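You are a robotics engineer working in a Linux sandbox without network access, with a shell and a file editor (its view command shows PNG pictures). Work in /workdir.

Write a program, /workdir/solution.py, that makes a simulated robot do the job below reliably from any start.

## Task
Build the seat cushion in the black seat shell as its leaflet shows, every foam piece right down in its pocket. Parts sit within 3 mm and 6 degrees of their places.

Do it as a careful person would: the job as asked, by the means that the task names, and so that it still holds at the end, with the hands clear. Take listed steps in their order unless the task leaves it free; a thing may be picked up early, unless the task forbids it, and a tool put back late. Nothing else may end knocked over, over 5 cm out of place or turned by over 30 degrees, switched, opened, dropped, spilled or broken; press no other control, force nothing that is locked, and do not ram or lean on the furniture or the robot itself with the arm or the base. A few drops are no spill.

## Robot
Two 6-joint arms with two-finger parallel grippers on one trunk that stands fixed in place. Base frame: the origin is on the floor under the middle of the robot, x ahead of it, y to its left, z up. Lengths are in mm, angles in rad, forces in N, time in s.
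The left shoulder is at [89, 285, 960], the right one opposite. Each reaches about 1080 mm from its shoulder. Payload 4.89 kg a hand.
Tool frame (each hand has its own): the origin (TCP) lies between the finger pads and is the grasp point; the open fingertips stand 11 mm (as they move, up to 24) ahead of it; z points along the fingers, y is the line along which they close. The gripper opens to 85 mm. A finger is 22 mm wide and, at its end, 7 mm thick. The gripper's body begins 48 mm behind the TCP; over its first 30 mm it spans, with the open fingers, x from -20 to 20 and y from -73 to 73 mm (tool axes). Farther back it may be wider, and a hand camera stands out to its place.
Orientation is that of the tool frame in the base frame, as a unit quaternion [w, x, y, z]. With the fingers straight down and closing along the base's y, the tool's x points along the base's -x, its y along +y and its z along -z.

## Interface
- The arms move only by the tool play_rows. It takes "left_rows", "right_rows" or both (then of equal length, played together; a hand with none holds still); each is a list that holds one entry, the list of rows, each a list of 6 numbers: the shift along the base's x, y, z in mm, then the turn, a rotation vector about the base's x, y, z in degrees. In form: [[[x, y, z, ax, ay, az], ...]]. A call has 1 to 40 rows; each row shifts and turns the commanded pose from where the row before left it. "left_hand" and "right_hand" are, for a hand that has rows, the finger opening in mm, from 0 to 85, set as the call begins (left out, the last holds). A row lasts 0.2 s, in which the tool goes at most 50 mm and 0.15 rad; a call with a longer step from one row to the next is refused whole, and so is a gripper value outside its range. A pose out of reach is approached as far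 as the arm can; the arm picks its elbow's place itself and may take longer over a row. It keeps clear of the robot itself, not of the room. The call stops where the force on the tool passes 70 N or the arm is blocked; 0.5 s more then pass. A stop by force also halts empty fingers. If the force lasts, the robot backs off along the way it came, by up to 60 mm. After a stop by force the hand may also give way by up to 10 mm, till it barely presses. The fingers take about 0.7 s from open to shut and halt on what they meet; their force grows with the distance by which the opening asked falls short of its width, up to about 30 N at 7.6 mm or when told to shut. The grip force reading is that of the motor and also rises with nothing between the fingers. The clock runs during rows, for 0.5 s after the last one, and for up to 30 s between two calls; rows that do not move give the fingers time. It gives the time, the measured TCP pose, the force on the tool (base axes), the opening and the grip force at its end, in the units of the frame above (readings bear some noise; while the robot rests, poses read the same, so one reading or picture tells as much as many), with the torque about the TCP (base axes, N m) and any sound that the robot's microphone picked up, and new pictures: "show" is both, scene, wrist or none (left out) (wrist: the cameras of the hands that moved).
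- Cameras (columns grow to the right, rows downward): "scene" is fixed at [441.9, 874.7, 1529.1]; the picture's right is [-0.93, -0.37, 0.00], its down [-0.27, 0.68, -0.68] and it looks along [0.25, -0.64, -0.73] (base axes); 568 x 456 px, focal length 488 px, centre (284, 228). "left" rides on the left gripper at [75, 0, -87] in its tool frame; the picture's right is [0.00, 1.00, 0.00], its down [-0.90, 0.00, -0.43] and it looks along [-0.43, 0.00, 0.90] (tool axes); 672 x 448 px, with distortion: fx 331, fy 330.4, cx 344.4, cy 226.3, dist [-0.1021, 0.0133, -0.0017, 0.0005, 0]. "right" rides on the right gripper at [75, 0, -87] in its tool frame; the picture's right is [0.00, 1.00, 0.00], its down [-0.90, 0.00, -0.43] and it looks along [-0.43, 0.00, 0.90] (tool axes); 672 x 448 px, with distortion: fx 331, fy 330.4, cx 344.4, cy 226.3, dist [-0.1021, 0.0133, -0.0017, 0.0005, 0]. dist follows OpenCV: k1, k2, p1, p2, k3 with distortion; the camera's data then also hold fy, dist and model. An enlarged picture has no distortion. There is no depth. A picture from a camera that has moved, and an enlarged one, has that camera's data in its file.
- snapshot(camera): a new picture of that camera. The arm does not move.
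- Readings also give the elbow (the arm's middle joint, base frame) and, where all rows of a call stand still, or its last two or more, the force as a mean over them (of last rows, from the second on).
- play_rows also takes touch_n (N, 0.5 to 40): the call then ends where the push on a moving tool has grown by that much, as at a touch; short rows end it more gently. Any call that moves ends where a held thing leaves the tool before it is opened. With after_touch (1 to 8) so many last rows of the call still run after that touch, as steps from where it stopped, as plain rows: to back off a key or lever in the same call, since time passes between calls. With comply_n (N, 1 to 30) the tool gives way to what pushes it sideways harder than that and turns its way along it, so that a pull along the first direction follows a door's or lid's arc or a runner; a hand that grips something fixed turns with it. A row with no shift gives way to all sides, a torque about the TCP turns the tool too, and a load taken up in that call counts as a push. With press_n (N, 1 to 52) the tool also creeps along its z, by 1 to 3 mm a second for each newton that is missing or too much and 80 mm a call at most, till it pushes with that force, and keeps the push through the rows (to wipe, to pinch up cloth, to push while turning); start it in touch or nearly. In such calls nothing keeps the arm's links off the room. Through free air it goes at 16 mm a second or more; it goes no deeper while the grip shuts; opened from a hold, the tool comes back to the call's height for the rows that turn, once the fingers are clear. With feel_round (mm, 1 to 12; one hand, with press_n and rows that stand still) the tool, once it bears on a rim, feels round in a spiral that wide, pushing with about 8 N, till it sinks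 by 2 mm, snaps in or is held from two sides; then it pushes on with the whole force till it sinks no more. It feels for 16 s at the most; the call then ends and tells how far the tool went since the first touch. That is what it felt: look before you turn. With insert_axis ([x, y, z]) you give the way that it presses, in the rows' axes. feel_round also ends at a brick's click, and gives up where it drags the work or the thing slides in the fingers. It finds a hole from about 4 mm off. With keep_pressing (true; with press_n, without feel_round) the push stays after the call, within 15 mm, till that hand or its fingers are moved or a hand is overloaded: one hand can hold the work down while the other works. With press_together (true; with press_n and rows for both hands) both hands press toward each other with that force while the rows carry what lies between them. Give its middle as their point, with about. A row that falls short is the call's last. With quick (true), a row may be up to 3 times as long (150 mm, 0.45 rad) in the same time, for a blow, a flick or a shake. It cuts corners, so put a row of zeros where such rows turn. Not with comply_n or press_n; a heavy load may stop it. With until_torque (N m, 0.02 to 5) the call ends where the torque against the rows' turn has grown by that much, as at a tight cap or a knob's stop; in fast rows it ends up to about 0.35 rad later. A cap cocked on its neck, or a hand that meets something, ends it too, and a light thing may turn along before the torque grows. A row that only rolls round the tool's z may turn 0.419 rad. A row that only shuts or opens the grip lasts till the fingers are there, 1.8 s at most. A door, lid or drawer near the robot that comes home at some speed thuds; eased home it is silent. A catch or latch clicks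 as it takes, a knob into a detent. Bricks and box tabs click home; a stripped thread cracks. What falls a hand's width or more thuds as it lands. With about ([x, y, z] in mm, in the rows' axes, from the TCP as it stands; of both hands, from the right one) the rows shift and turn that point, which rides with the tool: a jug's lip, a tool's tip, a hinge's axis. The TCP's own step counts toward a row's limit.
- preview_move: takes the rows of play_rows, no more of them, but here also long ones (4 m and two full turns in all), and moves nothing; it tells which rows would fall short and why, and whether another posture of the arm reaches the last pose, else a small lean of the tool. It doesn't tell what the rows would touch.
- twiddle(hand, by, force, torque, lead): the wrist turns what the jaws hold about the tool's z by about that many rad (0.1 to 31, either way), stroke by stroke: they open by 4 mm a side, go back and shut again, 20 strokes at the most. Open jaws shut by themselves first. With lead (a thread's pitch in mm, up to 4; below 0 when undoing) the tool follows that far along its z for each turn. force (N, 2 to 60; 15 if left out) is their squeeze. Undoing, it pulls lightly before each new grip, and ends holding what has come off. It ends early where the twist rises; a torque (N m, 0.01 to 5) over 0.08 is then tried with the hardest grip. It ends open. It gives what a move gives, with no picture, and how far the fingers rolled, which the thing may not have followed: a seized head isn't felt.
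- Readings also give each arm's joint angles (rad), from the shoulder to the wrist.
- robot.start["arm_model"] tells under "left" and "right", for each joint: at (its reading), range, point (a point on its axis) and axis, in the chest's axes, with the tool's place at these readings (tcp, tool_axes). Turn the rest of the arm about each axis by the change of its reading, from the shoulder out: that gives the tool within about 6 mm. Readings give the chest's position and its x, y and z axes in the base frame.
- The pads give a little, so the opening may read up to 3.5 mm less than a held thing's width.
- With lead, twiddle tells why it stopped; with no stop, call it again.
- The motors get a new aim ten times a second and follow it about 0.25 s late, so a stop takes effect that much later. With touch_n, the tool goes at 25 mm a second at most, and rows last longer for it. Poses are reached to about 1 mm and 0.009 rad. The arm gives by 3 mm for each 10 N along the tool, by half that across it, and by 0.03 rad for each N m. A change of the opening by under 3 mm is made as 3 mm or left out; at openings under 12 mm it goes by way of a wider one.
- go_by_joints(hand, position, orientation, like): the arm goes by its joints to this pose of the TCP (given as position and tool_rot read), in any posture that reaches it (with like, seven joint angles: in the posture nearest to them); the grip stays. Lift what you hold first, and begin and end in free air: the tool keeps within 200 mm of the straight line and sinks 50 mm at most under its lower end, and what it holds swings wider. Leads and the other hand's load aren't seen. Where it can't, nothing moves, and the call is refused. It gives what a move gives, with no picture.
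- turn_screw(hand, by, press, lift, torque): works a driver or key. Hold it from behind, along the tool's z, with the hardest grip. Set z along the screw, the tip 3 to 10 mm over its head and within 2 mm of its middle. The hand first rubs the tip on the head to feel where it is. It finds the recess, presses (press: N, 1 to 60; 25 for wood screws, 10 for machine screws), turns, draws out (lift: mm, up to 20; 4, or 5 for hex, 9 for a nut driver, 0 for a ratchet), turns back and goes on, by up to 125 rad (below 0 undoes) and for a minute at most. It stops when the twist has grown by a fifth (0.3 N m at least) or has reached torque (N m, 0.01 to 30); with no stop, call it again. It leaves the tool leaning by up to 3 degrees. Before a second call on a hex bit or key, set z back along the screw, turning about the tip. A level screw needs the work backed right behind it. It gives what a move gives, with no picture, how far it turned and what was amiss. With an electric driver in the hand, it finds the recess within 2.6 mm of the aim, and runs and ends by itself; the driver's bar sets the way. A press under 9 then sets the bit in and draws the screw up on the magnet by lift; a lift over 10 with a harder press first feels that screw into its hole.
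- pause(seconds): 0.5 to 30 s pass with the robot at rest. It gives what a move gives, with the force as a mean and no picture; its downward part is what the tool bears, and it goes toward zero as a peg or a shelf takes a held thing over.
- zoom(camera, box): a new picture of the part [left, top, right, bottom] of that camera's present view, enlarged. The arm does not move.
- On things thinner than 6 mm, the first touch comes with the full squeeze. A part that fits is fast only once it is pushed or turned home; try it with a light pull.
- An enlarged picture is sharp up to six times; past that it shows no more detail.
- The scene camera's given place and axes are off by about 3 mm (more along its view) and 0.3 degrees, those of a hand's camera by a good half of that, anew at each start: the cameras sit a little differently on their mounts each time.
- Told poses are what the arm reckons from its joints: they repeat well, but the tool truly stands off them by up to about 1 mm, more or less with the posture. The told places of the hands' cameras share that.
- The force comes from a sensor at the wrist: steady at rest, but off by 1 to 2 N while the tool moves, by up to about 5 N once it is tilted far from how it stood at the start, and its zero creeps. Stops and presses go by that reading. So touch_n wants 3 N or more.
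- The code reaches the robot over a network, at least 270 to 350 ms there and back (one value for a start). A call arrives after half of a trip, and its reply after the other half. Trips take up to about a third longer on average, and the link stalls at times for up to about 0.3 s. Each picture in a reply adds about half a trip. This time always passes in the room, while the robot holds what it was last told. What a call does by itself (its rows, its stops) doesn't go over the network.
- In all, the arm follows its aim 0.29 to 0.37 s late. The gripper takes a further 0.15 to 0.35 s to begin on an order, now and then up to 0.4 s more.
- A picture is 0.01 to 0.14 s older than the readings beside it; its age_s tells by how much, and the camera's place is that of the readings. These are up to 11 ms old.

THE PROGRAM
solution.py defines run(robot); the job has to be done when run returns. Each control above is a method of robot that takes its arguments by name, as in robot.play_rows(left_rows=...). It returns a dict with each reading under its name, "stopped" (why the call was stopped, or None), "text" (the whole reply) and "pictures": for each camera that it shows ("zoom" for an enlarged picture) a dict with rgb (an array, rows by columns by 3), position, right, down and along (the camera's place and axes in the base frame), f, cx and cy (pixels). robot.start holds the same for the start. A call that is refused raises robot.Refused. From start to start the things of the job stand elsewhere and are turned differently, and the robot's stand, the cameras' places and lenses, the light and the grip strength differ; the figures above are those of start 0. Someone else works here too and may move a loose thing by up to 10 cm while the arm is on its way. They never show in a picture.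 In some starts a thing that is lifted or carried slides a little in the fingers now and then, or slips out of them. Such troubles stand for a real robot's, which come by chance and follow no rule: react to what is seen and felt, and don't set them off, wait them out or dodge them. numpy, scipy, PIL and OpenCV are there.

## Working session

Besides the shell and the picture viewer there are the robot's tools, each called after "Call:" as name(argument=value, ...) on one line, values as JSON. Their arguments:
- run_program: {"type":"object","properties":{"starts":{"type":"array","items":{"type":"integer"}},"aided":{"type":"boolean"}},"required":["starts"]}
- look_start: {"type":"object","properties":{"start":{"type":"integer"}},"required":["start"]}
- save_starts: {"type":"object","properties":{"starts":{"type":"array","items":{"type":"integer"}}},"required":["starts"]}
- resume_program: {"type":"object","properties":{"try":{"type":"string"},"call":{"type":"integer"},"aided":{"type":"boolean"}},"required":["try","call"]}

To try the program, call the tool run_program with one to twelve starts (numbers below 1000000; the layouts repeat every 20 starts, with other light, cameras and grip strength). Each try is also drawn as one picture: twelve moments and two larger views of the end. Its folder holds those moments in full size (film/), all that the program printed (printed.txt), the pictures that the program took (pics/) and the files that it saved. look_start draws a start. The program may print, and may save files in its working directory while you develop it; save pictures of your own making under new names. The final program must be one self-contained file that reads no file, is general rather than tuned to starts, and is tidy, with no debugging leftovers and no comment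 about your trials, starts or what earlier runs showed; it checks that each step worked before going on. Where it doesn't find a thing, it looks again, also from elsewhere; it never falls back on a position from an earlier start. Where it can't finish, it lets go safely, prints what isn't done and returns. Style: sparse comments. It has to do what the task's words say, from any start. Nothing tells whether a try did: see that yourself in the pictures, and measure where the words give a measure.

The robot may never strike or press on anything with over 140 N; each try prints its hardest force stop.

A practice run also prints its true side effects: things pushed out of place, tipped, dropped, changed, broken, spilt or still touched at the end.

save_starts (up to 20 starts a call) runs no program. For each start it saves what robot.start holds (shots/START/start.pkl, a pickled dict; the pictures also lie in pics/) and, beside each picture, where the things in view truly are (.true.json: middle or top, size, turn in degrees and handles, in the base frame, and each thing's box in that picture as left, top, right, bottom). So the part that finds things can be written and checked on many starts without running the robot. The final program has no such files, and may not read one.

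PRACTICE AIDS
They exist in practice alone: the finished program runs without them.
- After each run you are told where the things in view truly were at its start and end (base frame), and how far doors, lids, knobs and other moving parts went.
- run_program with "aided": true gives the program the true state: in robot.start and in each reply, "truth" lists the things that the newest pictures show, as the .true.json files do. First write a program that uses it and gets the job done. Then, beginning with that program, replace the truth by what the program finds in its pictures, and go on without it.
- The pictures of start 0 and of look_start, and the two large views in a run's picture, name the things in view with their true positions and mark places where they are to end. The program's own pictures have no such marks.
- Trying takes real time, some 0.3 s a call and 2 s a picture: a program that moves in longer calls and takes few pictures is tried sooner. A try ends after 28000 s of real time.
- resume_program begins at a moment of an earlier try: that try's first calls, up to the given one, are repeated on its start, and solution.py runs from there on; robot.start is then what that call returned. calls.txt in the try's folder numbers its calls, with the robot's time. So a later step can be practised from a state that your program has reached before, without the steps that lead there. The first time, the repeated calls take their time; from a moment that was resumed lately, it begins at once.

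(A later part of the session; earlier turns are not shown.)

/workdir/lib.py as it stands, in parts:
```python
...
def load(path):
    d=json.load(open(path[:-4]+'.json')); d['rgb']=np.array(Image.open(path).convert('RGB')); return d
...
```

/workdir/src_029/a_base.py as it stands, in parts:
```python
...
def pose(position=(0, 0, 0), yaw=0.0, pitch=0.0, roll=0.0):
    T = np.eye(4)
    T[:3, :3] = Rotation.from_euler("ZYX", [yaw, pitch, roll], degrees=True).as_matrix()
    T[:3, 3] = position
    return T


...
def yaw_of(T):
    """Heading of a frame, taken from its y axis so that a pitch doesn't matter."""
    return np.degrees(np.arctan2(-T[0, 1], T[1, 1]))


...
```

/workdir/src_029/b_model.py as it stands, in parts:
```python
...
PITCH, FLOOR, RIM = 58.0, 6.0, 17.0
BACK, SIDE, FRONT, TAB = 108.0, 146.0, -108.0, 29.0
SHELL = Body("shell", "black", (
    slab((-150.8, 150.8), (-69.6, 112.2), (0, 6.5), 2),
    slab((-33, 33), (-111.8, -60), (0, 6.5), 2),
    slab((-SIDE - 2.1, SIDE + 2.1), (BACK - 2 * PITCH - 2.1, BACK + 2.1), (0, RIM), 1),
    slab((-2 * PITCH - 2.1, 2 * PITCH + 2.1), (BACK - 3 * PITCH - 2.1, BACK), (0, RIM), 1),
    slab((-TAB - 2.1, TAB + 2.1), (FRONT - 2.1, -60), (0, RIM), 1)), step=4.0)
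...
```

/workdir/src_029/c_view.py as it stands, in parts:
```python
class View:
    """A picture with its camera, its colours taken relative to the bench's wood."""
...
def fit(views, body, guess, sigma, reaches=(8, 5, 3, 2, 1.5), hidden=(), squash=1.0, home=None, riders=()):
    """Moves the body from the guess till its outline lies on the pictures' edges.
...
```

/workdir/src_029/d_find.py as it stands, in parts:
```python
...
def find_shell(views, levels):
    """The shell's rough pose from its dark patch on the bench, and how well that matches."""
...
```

View /workdir/view/s414.png

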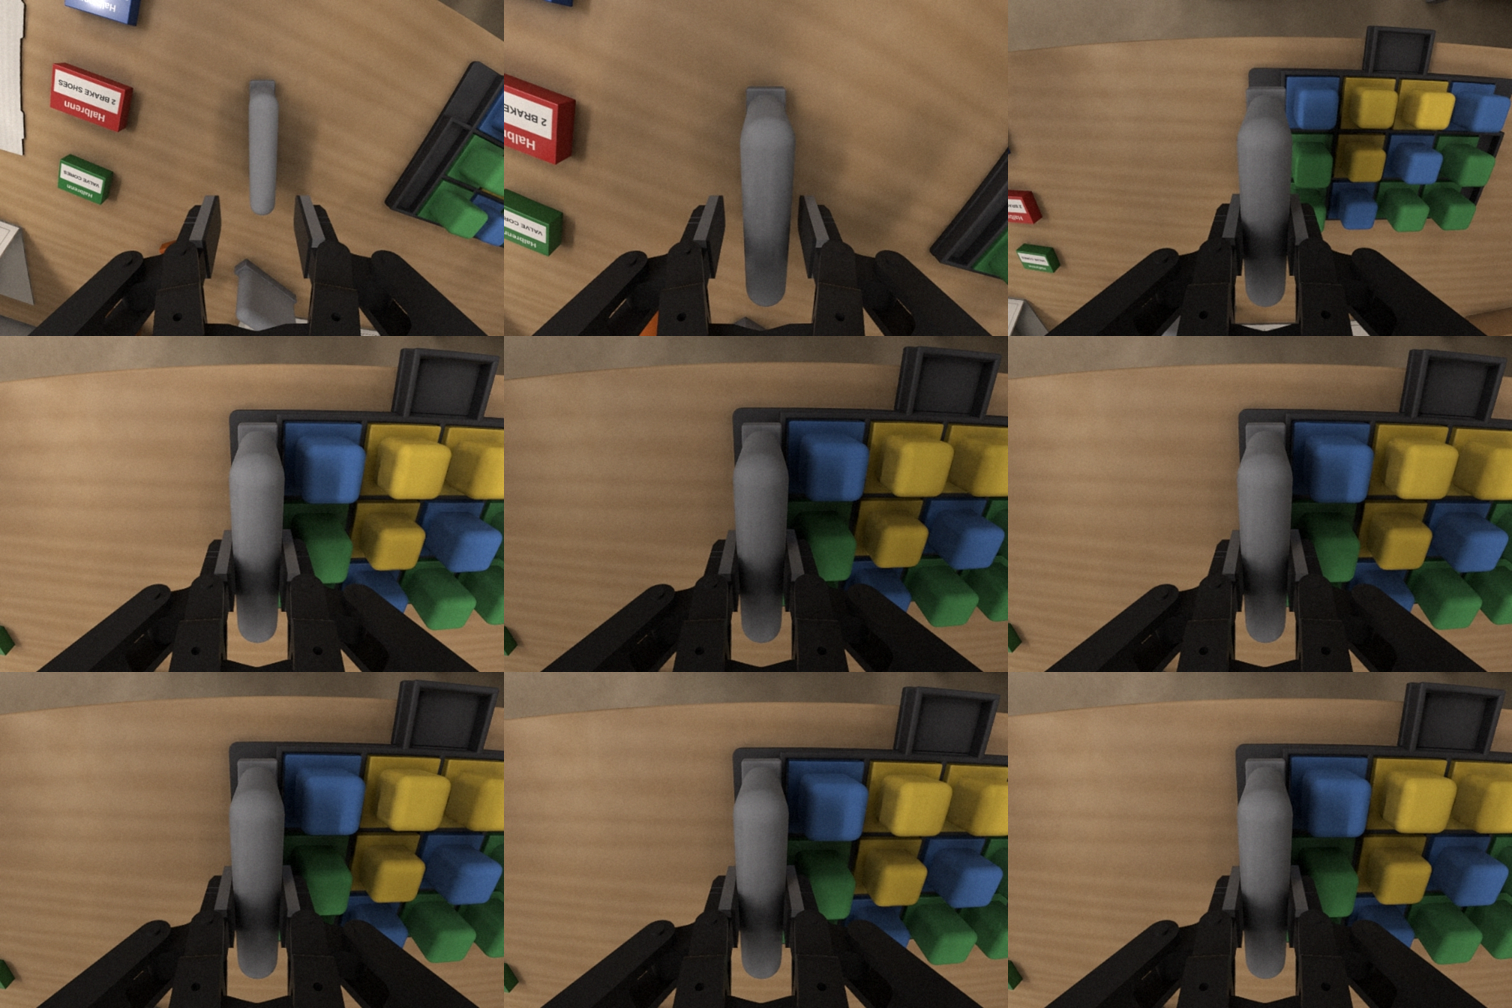

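```bash
cd /workdir; ls runs/031_start414/pics | grep png | head -12; cat > tq.py <<'EOF'
from lib import *
R='runs/031_start414/pics/'
fs=sorted(glob.glob(R+'*.png'),key=lambda f:int(f.split('/')[-1].split('_')[0]))[3:9]
FLIP=pose((0,BACK-1.5*PITCH,0),180)@pose((0,-(BACK-1.5*PITCH),0))
W=Image.new('RGB',(1512,672))
for i,f in enumerate(fs):
    v=View(load(f)); out=[]
    G,sc=find_shell([v],[740])
    for name,g in (('old',pose((629,210,740),-90)),('true',pose((536,241,740),-90)),('flip',pose((536,241,740),-90)@FLIP),('found',G)):
        r=fit([v],SHELL,g,(20,20,20,.2,.2,6),reaches=(20,14,9,5,3,2,1.5)); out.append(f"{name} {r.T[:3,3].round()} {yaw_of(r.T):.0f} {r.share:.2f} {r.count}")
    print(f[-12:],v.eye.round(),'G',G[:2,3],round(yaw_of(G)),round(sc,2),' | '.join(out))
    W.paste(Image.open(f).convert('RGB').resize((504,336)),(504*(i%3),336*(i//3)))
W.save('view/s414b.png')
EOF
python tq.py
```

```text
000_left.png
000_right.png
000_scene.png
002_left.png
010_left.png
018_left.png
021_right.png
025_left.png
026_left.png
028_left.png
029_left.png
031_left.png
002_left.png [ 535.  207. 1057.] G [630. 208.] -90 0.91 old [631. 208. 738.] -90 0.98 436 | true [536. 241. 740.] -90 0.00 0 | flip [578. 241. 740.] 90 0.00 0 | found [631. 208. 738.] -90 0.98 437
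010_left.png [ 536.  206. 1055.] G [582. 238.] 90 0.75 old [629. 210. 740.] -90 0.00 0 | true [538. 239. 738.] -90 1.00 340 | flip [580. 239. 738.] 90 0.72 261 | found [580. 239. 738.] 90 0.72 261
018_left.png [ 484.  237. 1054.] G [540. 238.] -90 0.91 old [629. 210. 740.] -90 0.00 0 | true [538. 239. 738.] -90 0.99 421 | flip [580. 239. 737.] 90 0.80 354 | found [538. 239. 738.] -90 0.99 421
21_right.png [ 485.  239. 1058.] G [534. 238.] -90 0.9 old [631. 232. 732.] -90 0.04 18 | true [534. 240. 742.] -90 0.99 422 | flip [577. 239. 741.] 90 0.80 355 | found [534. 240. 742.] -90 0.99 422
025_left.png [ 415.  446. 1087.] G [540. 238.] -90 0.93 old [646. 241. 749.] -90 0.13 33 | true [539. 239. 739.] -90 0.96 433 | flip [581. 239. 739.] 90 0.63 166 | found [539. 239. 739.] -90 0.96 433
026_left.png [ 655.  446. 1087.] G [582. 238.] 90 0.35 old [629. 210. 740.] -90 0.00 0 | true [539. 239. 738.] -90 0.94 135 | flip [582. 239. 739.] 90 0.72 118 | found [582. 239. 739.] 90 0.72 118
```

View /workdir/view/s414b.png

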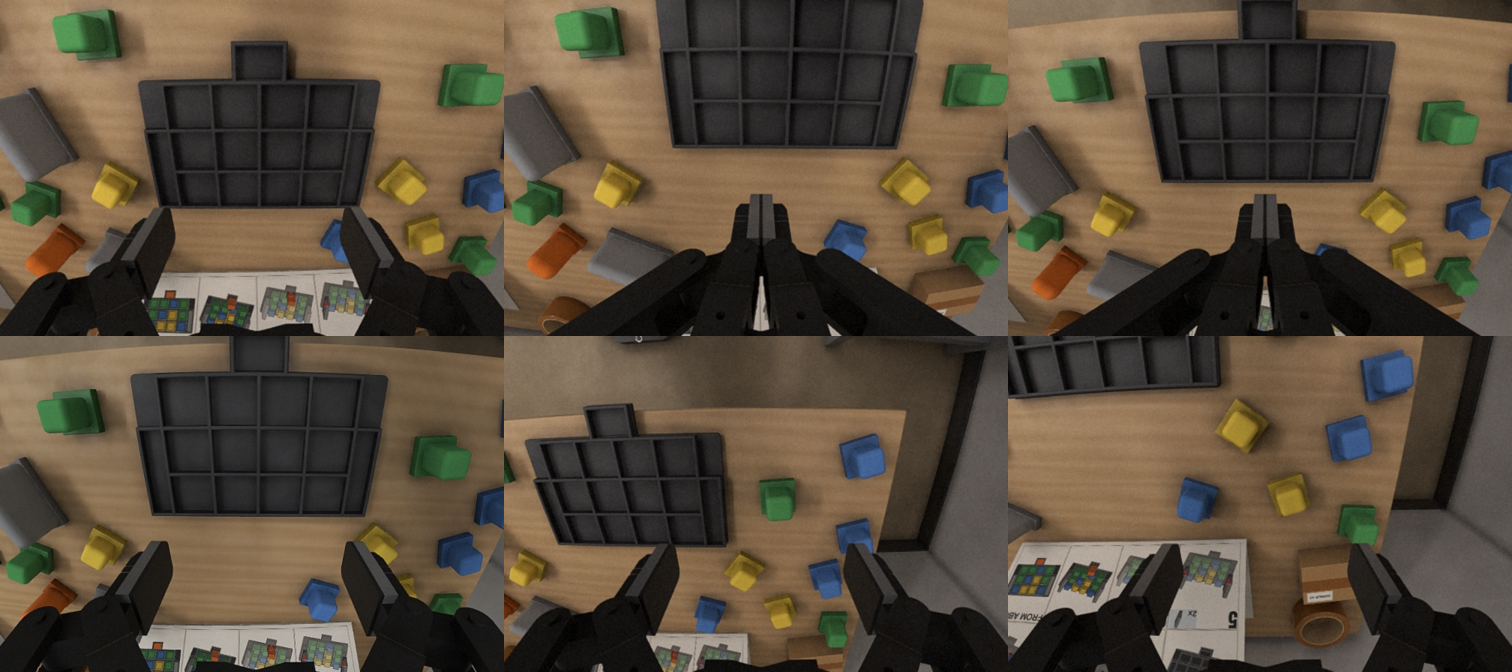

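```bash
cd /workdir && ls && cat build.sh && wc -l src/* && cat src/d_find.py
```

```text
__pycache__
build.sh
col.py
dev.py
devhead.py
ev.py
exp1.py
grid.py
h1.py
h2.py
h3.py
h4.py
harness.py
hrec.py
hres.py
leaf.py
lib.py
mkres.py
mont.py
picat.py
pics
runs
shape.py
shellba.py
shots
solution.py
solution_031.py
src
src_009
src_011
src_018
src_021
src_025
src_029
start0
sub.py
summ.py
t1.py
t10.py
t11.py
t12.py
t13.py
t14.py
t15.py
t16.py
t17.py
t18.py
t19.py
t2.py
t20.py
t3.py
t4.py
t5.py
t6.py
t7.py
t8.py
t9.py
tcov.py
tfind.py
tplan.py
tq.py
tr.py
tresc.py
view
xlib.py
#!/bin/bash
cd /workdir
if [ "$1" = final ]; then cat src/*.py | grep -v '#dev$' > solution.py; else cat src/*.py devhead.py $1 > solution.py; fi
python -m py_compile solution.py && wc -l solution.py
   80 src/a_base.py
  116 src/b_model.py
  290 src/c_view.py
  222 src/d_find.py
  171 src/e_arm.py
  145 src/f_bench.py
  275 src/g_plan.py
  566 src/h_job.py
 1865 total
def plan_map(views, evidence, z, cell):
    """The views' evidence laid out on the level plane at z, over the room ahead of the robot."""
    xs, ys = np.arange(150, 1250, cell), np.arange(-650, 950, cell)
    grid = np.stack([*np.meshgrid(xs, ys), np.full((len(ys), len(xs)), z)], -1)
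    total, count = np.zeros((2, len(ys), len(xs)), np.float32)
    for view, image in zip(views, evidence):
        pixels = view.project(grid)
        total += view.sample(image * view.open, pixels)
        count += view.sample(view.open.astype(np.float32), pixels)
    return total / np.sqrt(np.maximum(count, 1)), xs, ys


def find_shell(views, levels):
    """The shell's rough pose from its dark patch on the bench, and how well that matches."""
    cell, half = 6.0, 35
    evidence = [v.mask("black") - v.mask("wood") for v in views]
    span = np.arange(-half, half + 1) * cell
    patch = np.stack([*np.meshgrid(span, span), np.full((len(span),) * 2, 3.0)], -1)
    templates = {}
    for yaw in range(0, 360, 5):
        off = np.min([box.distance(apply(pose(yaw=-yaw), patch)) for box in SHELL.boxes[:2]], axis=0)
        inside, ring = (off < 0) * np.where(off > -25, 1, 0.3), (off > 0) & (off < 25)
        templates[yaw] = (inside / inside.sum() - ring / ring.sum()).astype(np.float32) / 2
    best = (-1, None)
    for z in levels:
        plan, xs, ys = plan_map(views, evidence, z + 10, cell)
        for yaw, template in templates.items():
            _, score, _, (u, v) = cv2.minMaxLoc(cv2.matchTemplate(plan, template, cv2.TM_CCORR))
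            if score > best[0]:
                best = (score, pose((xs[u + half], ys[v + half], z), yaw))
    return best[1], best[0]


def shell_guesses(views, last):
    yield last
    yield find_shell(views, [last[2, 3]])[0]


def find_leaflet(views, shell):
    """The pose of the leaflet's sheet, which stands behind the shell, or None."""
    edge = [(y, 0) for y in np.linspace(-195, 195, 14)]
    inner = [(y, 9) for y, _ in edge] + [(s * 203, h) for s in (-1, 1) for h in np.linspace(15, 280, 9)]
    outer = [(y, -12) for y, _ in edge] + [(s * 222, h) for s in (-1, 1) for h in np.linspace(15, 280, 9)]
    inner, outer = (np.array([(0, y, h) for y, h in p]) for p in (inner, outer))
    whites = [cv2.blur(v.mask("white"), (3, 3)) * v.open for v in views]
    best = (0.0, shifted(pose(shell[:3, 3]), [280, 0, 0]))
    for span, cell, turns in ((np.array([220, 300]), 10, range(-20, 21, 4)), (np.array([15, 15]), 3, range(-3, 4))):
        around = best[1]
        xs, ys = (np.arange(-s, s + 1, cell) for s in span)
        spots = np.stack(np.meshgrid(xs, ys, 0), -1).reshape(-1, 3) + around[:3, 3]
        for turn in turns:
            T = pose(yaw=yaw_of(around) + turn, pitch=LEAFLET_LEAN)
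            score = 0
            for view, white in zip(views, whites):
                a, b = (view.project(spots[:, None] + apply(T, p)) for p in (inner, outer))
                seen = view.sample(view.open, b)
                score = score + (seen * view.sample(white, a) * (1 - view.sample(white, b))).mean(1)
            if score.max() > best[0]:
                best = (score.max(), shifted(T, spots[score.argmax()]))
    return best[1] if best[0] > 0.7 else None


def cover(view, body, T):
    """Of the body's patch in the picture: the share in view, and of that the shares of its colour and of wood."""
    _, pixels, _ = outline(view, body.boxes, T, 7.0)
    middle = view.project(apply(T, body.middle))
    pixels = np.vstack([middle + k * (pixels - middle) for k in (0.2, 0.45, 0.65, 0.82)])
    seen = view.visible(pixels)
    if not seen.any():
        return 0.0, 0.0, 0.0
    return (seen.mean(), *(float(view.sample(view.mask(c), pixels[seen]).mean()) for c in (body.colour, "wood")))


def match(view, evidence, body, seed, attitudes, radius):
    """Tries the body in each attitude round a pixel; gives (contrast along the outline, pose), best first."""
    found = []
    for A in attitudes:
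        middle = apply(A, body.middle)
        T = shifted(A, view.ground(seed, middle[2]) - middle)
        scale = view.scale(T[:3, 3])
        _, pixels, normals = outline(view, body.boxes, T, 8.0)
        span = np.linspace(-radius, radius, 2 * int(radius / 3) + 1) * scale
        shifts = np.stack(np.meshgrid(span, span), -1).reshape(-1, 1, 2)
        step = max(3.5 * scale, 2.0) * normals
        score = (view.sample(evidence, shifts + pixels - step) - view.sample(evidence, shifts + pixels + step)).mean(1)
        k = score.argmax()
        found.append((score[k], shifted(A, view.ground(seed + shifts[k, 0], middle[2]) - middle)))
    return sorted(found, key=lambda f: -f[0])


def patches(view, body, left, level, near, within):
    """Middles of the thickest patches in the picture left, each of which the caller may rub out."""
    for _ in range(14):
        depth = cv2.distanceTransform(np.pad((left > 0.5).astype(np.uint8), 1), cv2.DIST_L2, 3)[1:-1, 1:-1]
        tops = np.argwhere((depth == cv2.dilate(depth, np.ones((7, 7)))) & (depth >= 3))
        for v, u in tops[np.argsort(-depth[tuple(tops.T)])][:300]:
            spot = view.ground((u, v), level + body.height / 2)
            if np.hypot(*(spot - near)[:2]) < within and 6 < depth[v, u] / view.scale(spot) < 50:
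                yield np.array([u, v], float)
                cv2.circle(left, (int(u), int(v)), int(depth[v, u] * 1.3 + 2), 0, -1)
                break
        else:
            return


def on_wood(view, body, T):
    """Whether the bench shows round the part's foot."""
    x, y = np.array(body.boxes[0].size[:2]) / 2 + 10
    ring, _ = subdivide(np.array([[x, y, 0], [-x, y, 0], [-x, -y, 0], [x, -y, 0]]), 8.0)
    pixels = view.project(apply(T, ring))
    pixels = pixels[view.visible(pixels, view.open & (1 - view.paint([(body.boxes, T)], 2)))]
    return len(pixels) > 3 and view.sample(view.mask("wood"), pixels).mean() > 0.25


def find_standing(view, kind, level, near, within, known, shell):
    """Poses of the parts of this kind that stand upright on the bench in this picture."""
    body = on_bench(kind)
    left = view.mask(kind.colour) * view.open
    evidence = np.maximum(left, view.mask(body.colour) * view.open * (1 - view.paint([(SHELL.boxes, shell)], 4)))
    left = left * (1 - view.paint(known, 4))
    yaws = np.arange(0, 360 / kind.turns, 12 if kind is GUIDE else 15)
    attitudes = [pose((0, 0, level), yaw) for yaw in yaws]
    found = []
    for seed in patches(view, body, left, level, near, within):
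        score, T = match(view, evidence, body, seed, attitudes, 48 if kind is GUIDE else 21)[0]
        if score < 0.4:
            continue
        result = fit([view], body, T, (20, 20, 1.5, 0, 0, 20), reaches=(10, 7, 5, 3, 2))
        seen, filled, _ = cover(view, body, result.T)
        if result.share > 0.66 and seen > 0.7 and filled > 0.85 and cover(view, kind, result.T)[1] > 0.45 \
                and on_wood(view, body, result.T) and all(gap(result.T, F) > 22 for F in found):
            found.append(result.T)
            left *= 1 - view.paint([(body.boxes, result.T)], 3)
    return found


def alike(body, shapes):
    return [shape for shape in shapes if shape[0] is body.boxes]


def unexplained(view, body, known, shell):
    """1 where the body's colour shows that no known part accounts for, -1 where none does, 0 where it can't be told."""
    colour = view.mask(body.colour)
    value = colour - (1 - colour) * (1 - 0.8 * view.paint(known, 1))
    if body.colour == "grey":
        # A guide's shaded sides are as dark as the shell.
        shaded = np.maximum(colour, view.mask("black")) * np.clip((0.68 - view.light) / 0.12, 0, 1)
        value += shaded * (np.where(view.paint([(SHELL.boxes, shell)], 6), -0.1, 0.6) - value)
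    return (value * view.open * (1 - view.paint(alike(body, known), 4))).astype(np.float32)


def likely_spots(views, evidence, middle, span):
    """Places round middle where the views agree that something is, the likeliest first."""
    xs = np.arange(-span, span + 1, 8.0)
    grid = np.stack(np.meshgrid(xs, xs, np.arange(4, 125, 8.0)), -1) + middle
    votes = [view.sample(image, view.project(grid.reshape(len(xs), -1, 3))) for view, image in zip(views, evidence)]
    votes = sum(np.minimum(vote, 3 * vote) for vote in votes).clip(0).reshape(grid.shape[:3])
    score = uniform_filter(votes, 3)
    for _ in range(60):
        if score.max() < 0.7:
            return
        near = np.linalg.norm(grid - grid.reshape(-1, 3)[score.argmax()], axis=-1) < 75
        yield np.average(grid[near], 0, votes[near] ** 3)
        score[near] = 0


def rays_round(view, image, spot, radius):
    """Rays from the camera through a disc round the spot, each with the picture's value."""
    span = np.arange(-radius, radius, 5.0)
    disc = np.stack(np.meshgrid(span, span), -1).reshape(-1, 2)
    plane = np.linalg.svd([spot - view.eye])[2][1:]
    points = spot + disc[np.hypot(*disc.T) < radius] @ plane
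    weight = view.sample(cv2.GaussianBlur(image, (0, 0), 1.5 * view.scale(spot)), view.project(points))
    telling = np.abs(weight) > 0.05
    return view.eye, (points - view.eye)[telling].astype(np.float32), weight[telling]


def overlap(rays, body, turns, middles):
    """For each pose of the body, the sum of the values of the rays that meet it."""
    total = np.zeros(len(turns))
    for eye, ways, weight in rays:
        origin = np.einsum("nji,nj->ni", turns, eye - middles) + body.middle
        slowness = 1 / (turns.transpose(2, 0, 1).astype(np.float32) @ ways.T + 1e-6)
        meets = False
        for box in body.boxes:
            a, b = ((corner - origin).T[..., None].astype(np.float32) * slowness
                    for corner in box.corners(0.12 * box.radius)[[0, -1]])
            meets = meets | (np.minimum(a, b).max(0) < np.maximum(a, b).min(0))
        total += meets @ weight
    return total


def find_lying(views, evidence, body, spot, hidden):
    """The pose of a part that lies anyhow at about that spot, or None."""
    radius = np.linalg.norm([*body.boxes[0].size[:2], body.height]) / 2 + 20
    rays = [rays_round(view, image, spot, radius) for view, image in zip(views, evidence)]
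    random = np.random.default_rng(0)
    turns = Rotation.from_quat(random.normal(size=(3000, 4))).as_matrix()
    middles = random.normal(spot, radius / 12 * np.array([1, 1, 2]), (3000, 3))
    best = np.argsort(-overlap(rays, body, turns, middles))[:24]
    turns, middles = turns[best], middles[best]
    for size in np.geomspace(1, 0.12, 16):
        steps = random.normal(0, size, (24, 16, 6))
        steps[:, 0] = 0
        turns = Rotation.from_rotvec(0.25 * steps[..., :3].reshape(-1, 3)).as_matrix() @ turns.repeat(16, 0)
        middles = 5 * steps[..., 3:].reshape(-1, 3) + middles.repeat(16, 0)
        score = overlap(rays, body, turns, middles)
        best = score.reshape(24, 16).argmax(1) + 16 * np.arange(24)
        turns, middles, score = turns[best], middles[best], score[best]
    centre = body.height / 2 * UP
    flips = [np.eye(4)] + [pose(centre, roll=180) @ pose(-centre)] * (body.turns == 2)
    results = []
    for k, flip in itertools.product(np.argsort(-score)[:5], flips):
        T = pose(middles[k] - turns[k] @ body.middle)
        T[:3, :3] = turns[k]
        results.append(fit(views, body, T @ flip, (4, 4, 4, 6, 6, 6), reaches=(7, 5, 3, 2, 1.5), hidden=hidden))
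    result = max(results, key=lambda r: r.share * r.count * (1 + 0.05 * r.T[2, 2]))
    explained = score.max() / (sum(weight.clip(0).sum() for _, _, weight in rays) + 1)
    log("   lying", body.colour, spot, vec(result.T), "lean", lean_of(result.T), result.share, result.count, explained)  #dev
    return result.T if result.share > 0.55 and result.count > 50 and explained > 0.5 else None
```

```bash
cd /workdir && cat tq.py; cat lib.py; cat sub.py
```

```text
from lib import *
R='runs/031_start414/pics/'
fs=sorted(glob.glob(R+'*.png'),key=lambda f:int(f.split('/')[-1].split('_')[0]))[3:9]
FLIP=pose((0,BACK-1.5*PITCH,0),180)@pose((0,-(BACK-1.5*PITCH),0))
W=Image.new('RGB',(1512,672))
for i,f in enumerate(fs):
    v=View(load(f)); out=[]
    G,sc=find_shell([v],[740])
    for name,g in (('old',pose((629,210,740),-90)),('true',pose((536,241,740),-90)),('flip',pose((536,241,740),-90)@FLIP),('found',G)):
        r=fit([v],SHELL,g,(20,20,20,.2,.2,6),reaches=(20,14,9,5,3,2,1.5)); out.append(f"{name} {r.T[:3,3].round()} {yaw_of(r.T):.0f} {r.share:.2f} {r.count}")
    print(f[-12:],v.eye.round(),'G',G[:2,3],round(yaw_of(G)),round(sc,2),' | '.join(out))
    W.paste(Image.open(f).convert('RGB').resize((504,336)),(504*(i%3),336*(i//3)))
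W.save('view/s414b.png')
import glob
exec(''.join(open(f).read() for f in sorted(glob.glob('/workdir/src/*.py'))))
import json,re
from PIL import Image
def load(path):
    d=json.load(open(path[:-4]+'.json')); d['rgb']=np.array(Image.open(path).convert('RGB')); return d
KIND={'yellow':YELLOW,'blue':BLUE,'green':GREEN,'grey':GUIDE,'orange':POMMEL,'black':SHELL}
def true_things(i):
    from tr import truth
    out=[]
    for t in truth(i%20):
        b=KIND[t['name'].split()[0]]; out.append((b,pose([*t['centre'][:2],740],t['yaw']+(90 if b is GUIDE else 0))))
    return out
def draw(v,items,k=1,gain=1.5):
    im=cv2.resize(np.clip(v.rgb*gain,0,255).astype(np.uint8),None,fx=k,fy=k,interpolation=cv2.INTER_CUBIC)
    for b,T,*c in items:
        for p in outline(v,b.boxes,T,3.)[1]: cv2.circle(im,tuple(np.round((p+.5)*k-.5).astype(int).tolist()),0 if k<2 else 1,c[0] if c else (255,0,255),-1)
    return im
np.set_printoptions(precision=2,suppress=True,linewidth=200)
def log(*a): print(*a)
def vec(T): return np.r_[T[:3, 3], Rotation.from_matrix(T[:3, :3]).as_rotvec(degrees=True)]
import pickle
K={k.colour:k for k in KINDS}
def records(run):
    R=pickle.load(open(run+'/rec.pkl','rb'))
    files=sorted(glob.glob(run+'/pics/*.png'),key=lambda f:int(f.split('/')[-1].split('_')[0]))[3:]
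    eyes=[np.array(json.load(open(f[:-4]+'.json'))['position']) for f in files]; k=0
    for r in R:
        while np.abs(eyes[k]-r['eye']).max()>0.06: k+=1
        while k+1<len(files) and np.abs(eyes[k+1]-r['eye']).max()<0.06 and not any(np.abs(q['eye']-r['eye']).max()<0.06 and q is not r for q in R): k+=1
        r['file']=files[k]; k=min(k+1,len(files)-1)
    return R
_W={}
def rview(r,R=None):
    key=(r['file'].split('/')[1],r['hand'])
    v=View(load(r['file']),_W.get(key)); v.eye+=r.get('err',0)*r['T'][:3,2]; v.hide([(gripper(r['width']),r['T'])])
    if R is not None and key not in _W and r['hand']=='left': _W[key]=View(load(R[0]['file'])).wood; return rview(r)
    return v
def sub(f,a,b,n=1):
    f='/workdir/src/'+f if not f.startswith(('/','.')) else f
    s=open(f).read(); assert s.count(a)==n,(f,s.count(a),a); open(f,'w').write(s.replace(a,b))
def between(f,a,b,new):
    f='/workdir/src/'+f; s=open(f).read(); i=s.index(a); j=s.index(b,i) if b else len(s); open(f,'w').write(s[:i]+new+s[j:])
```

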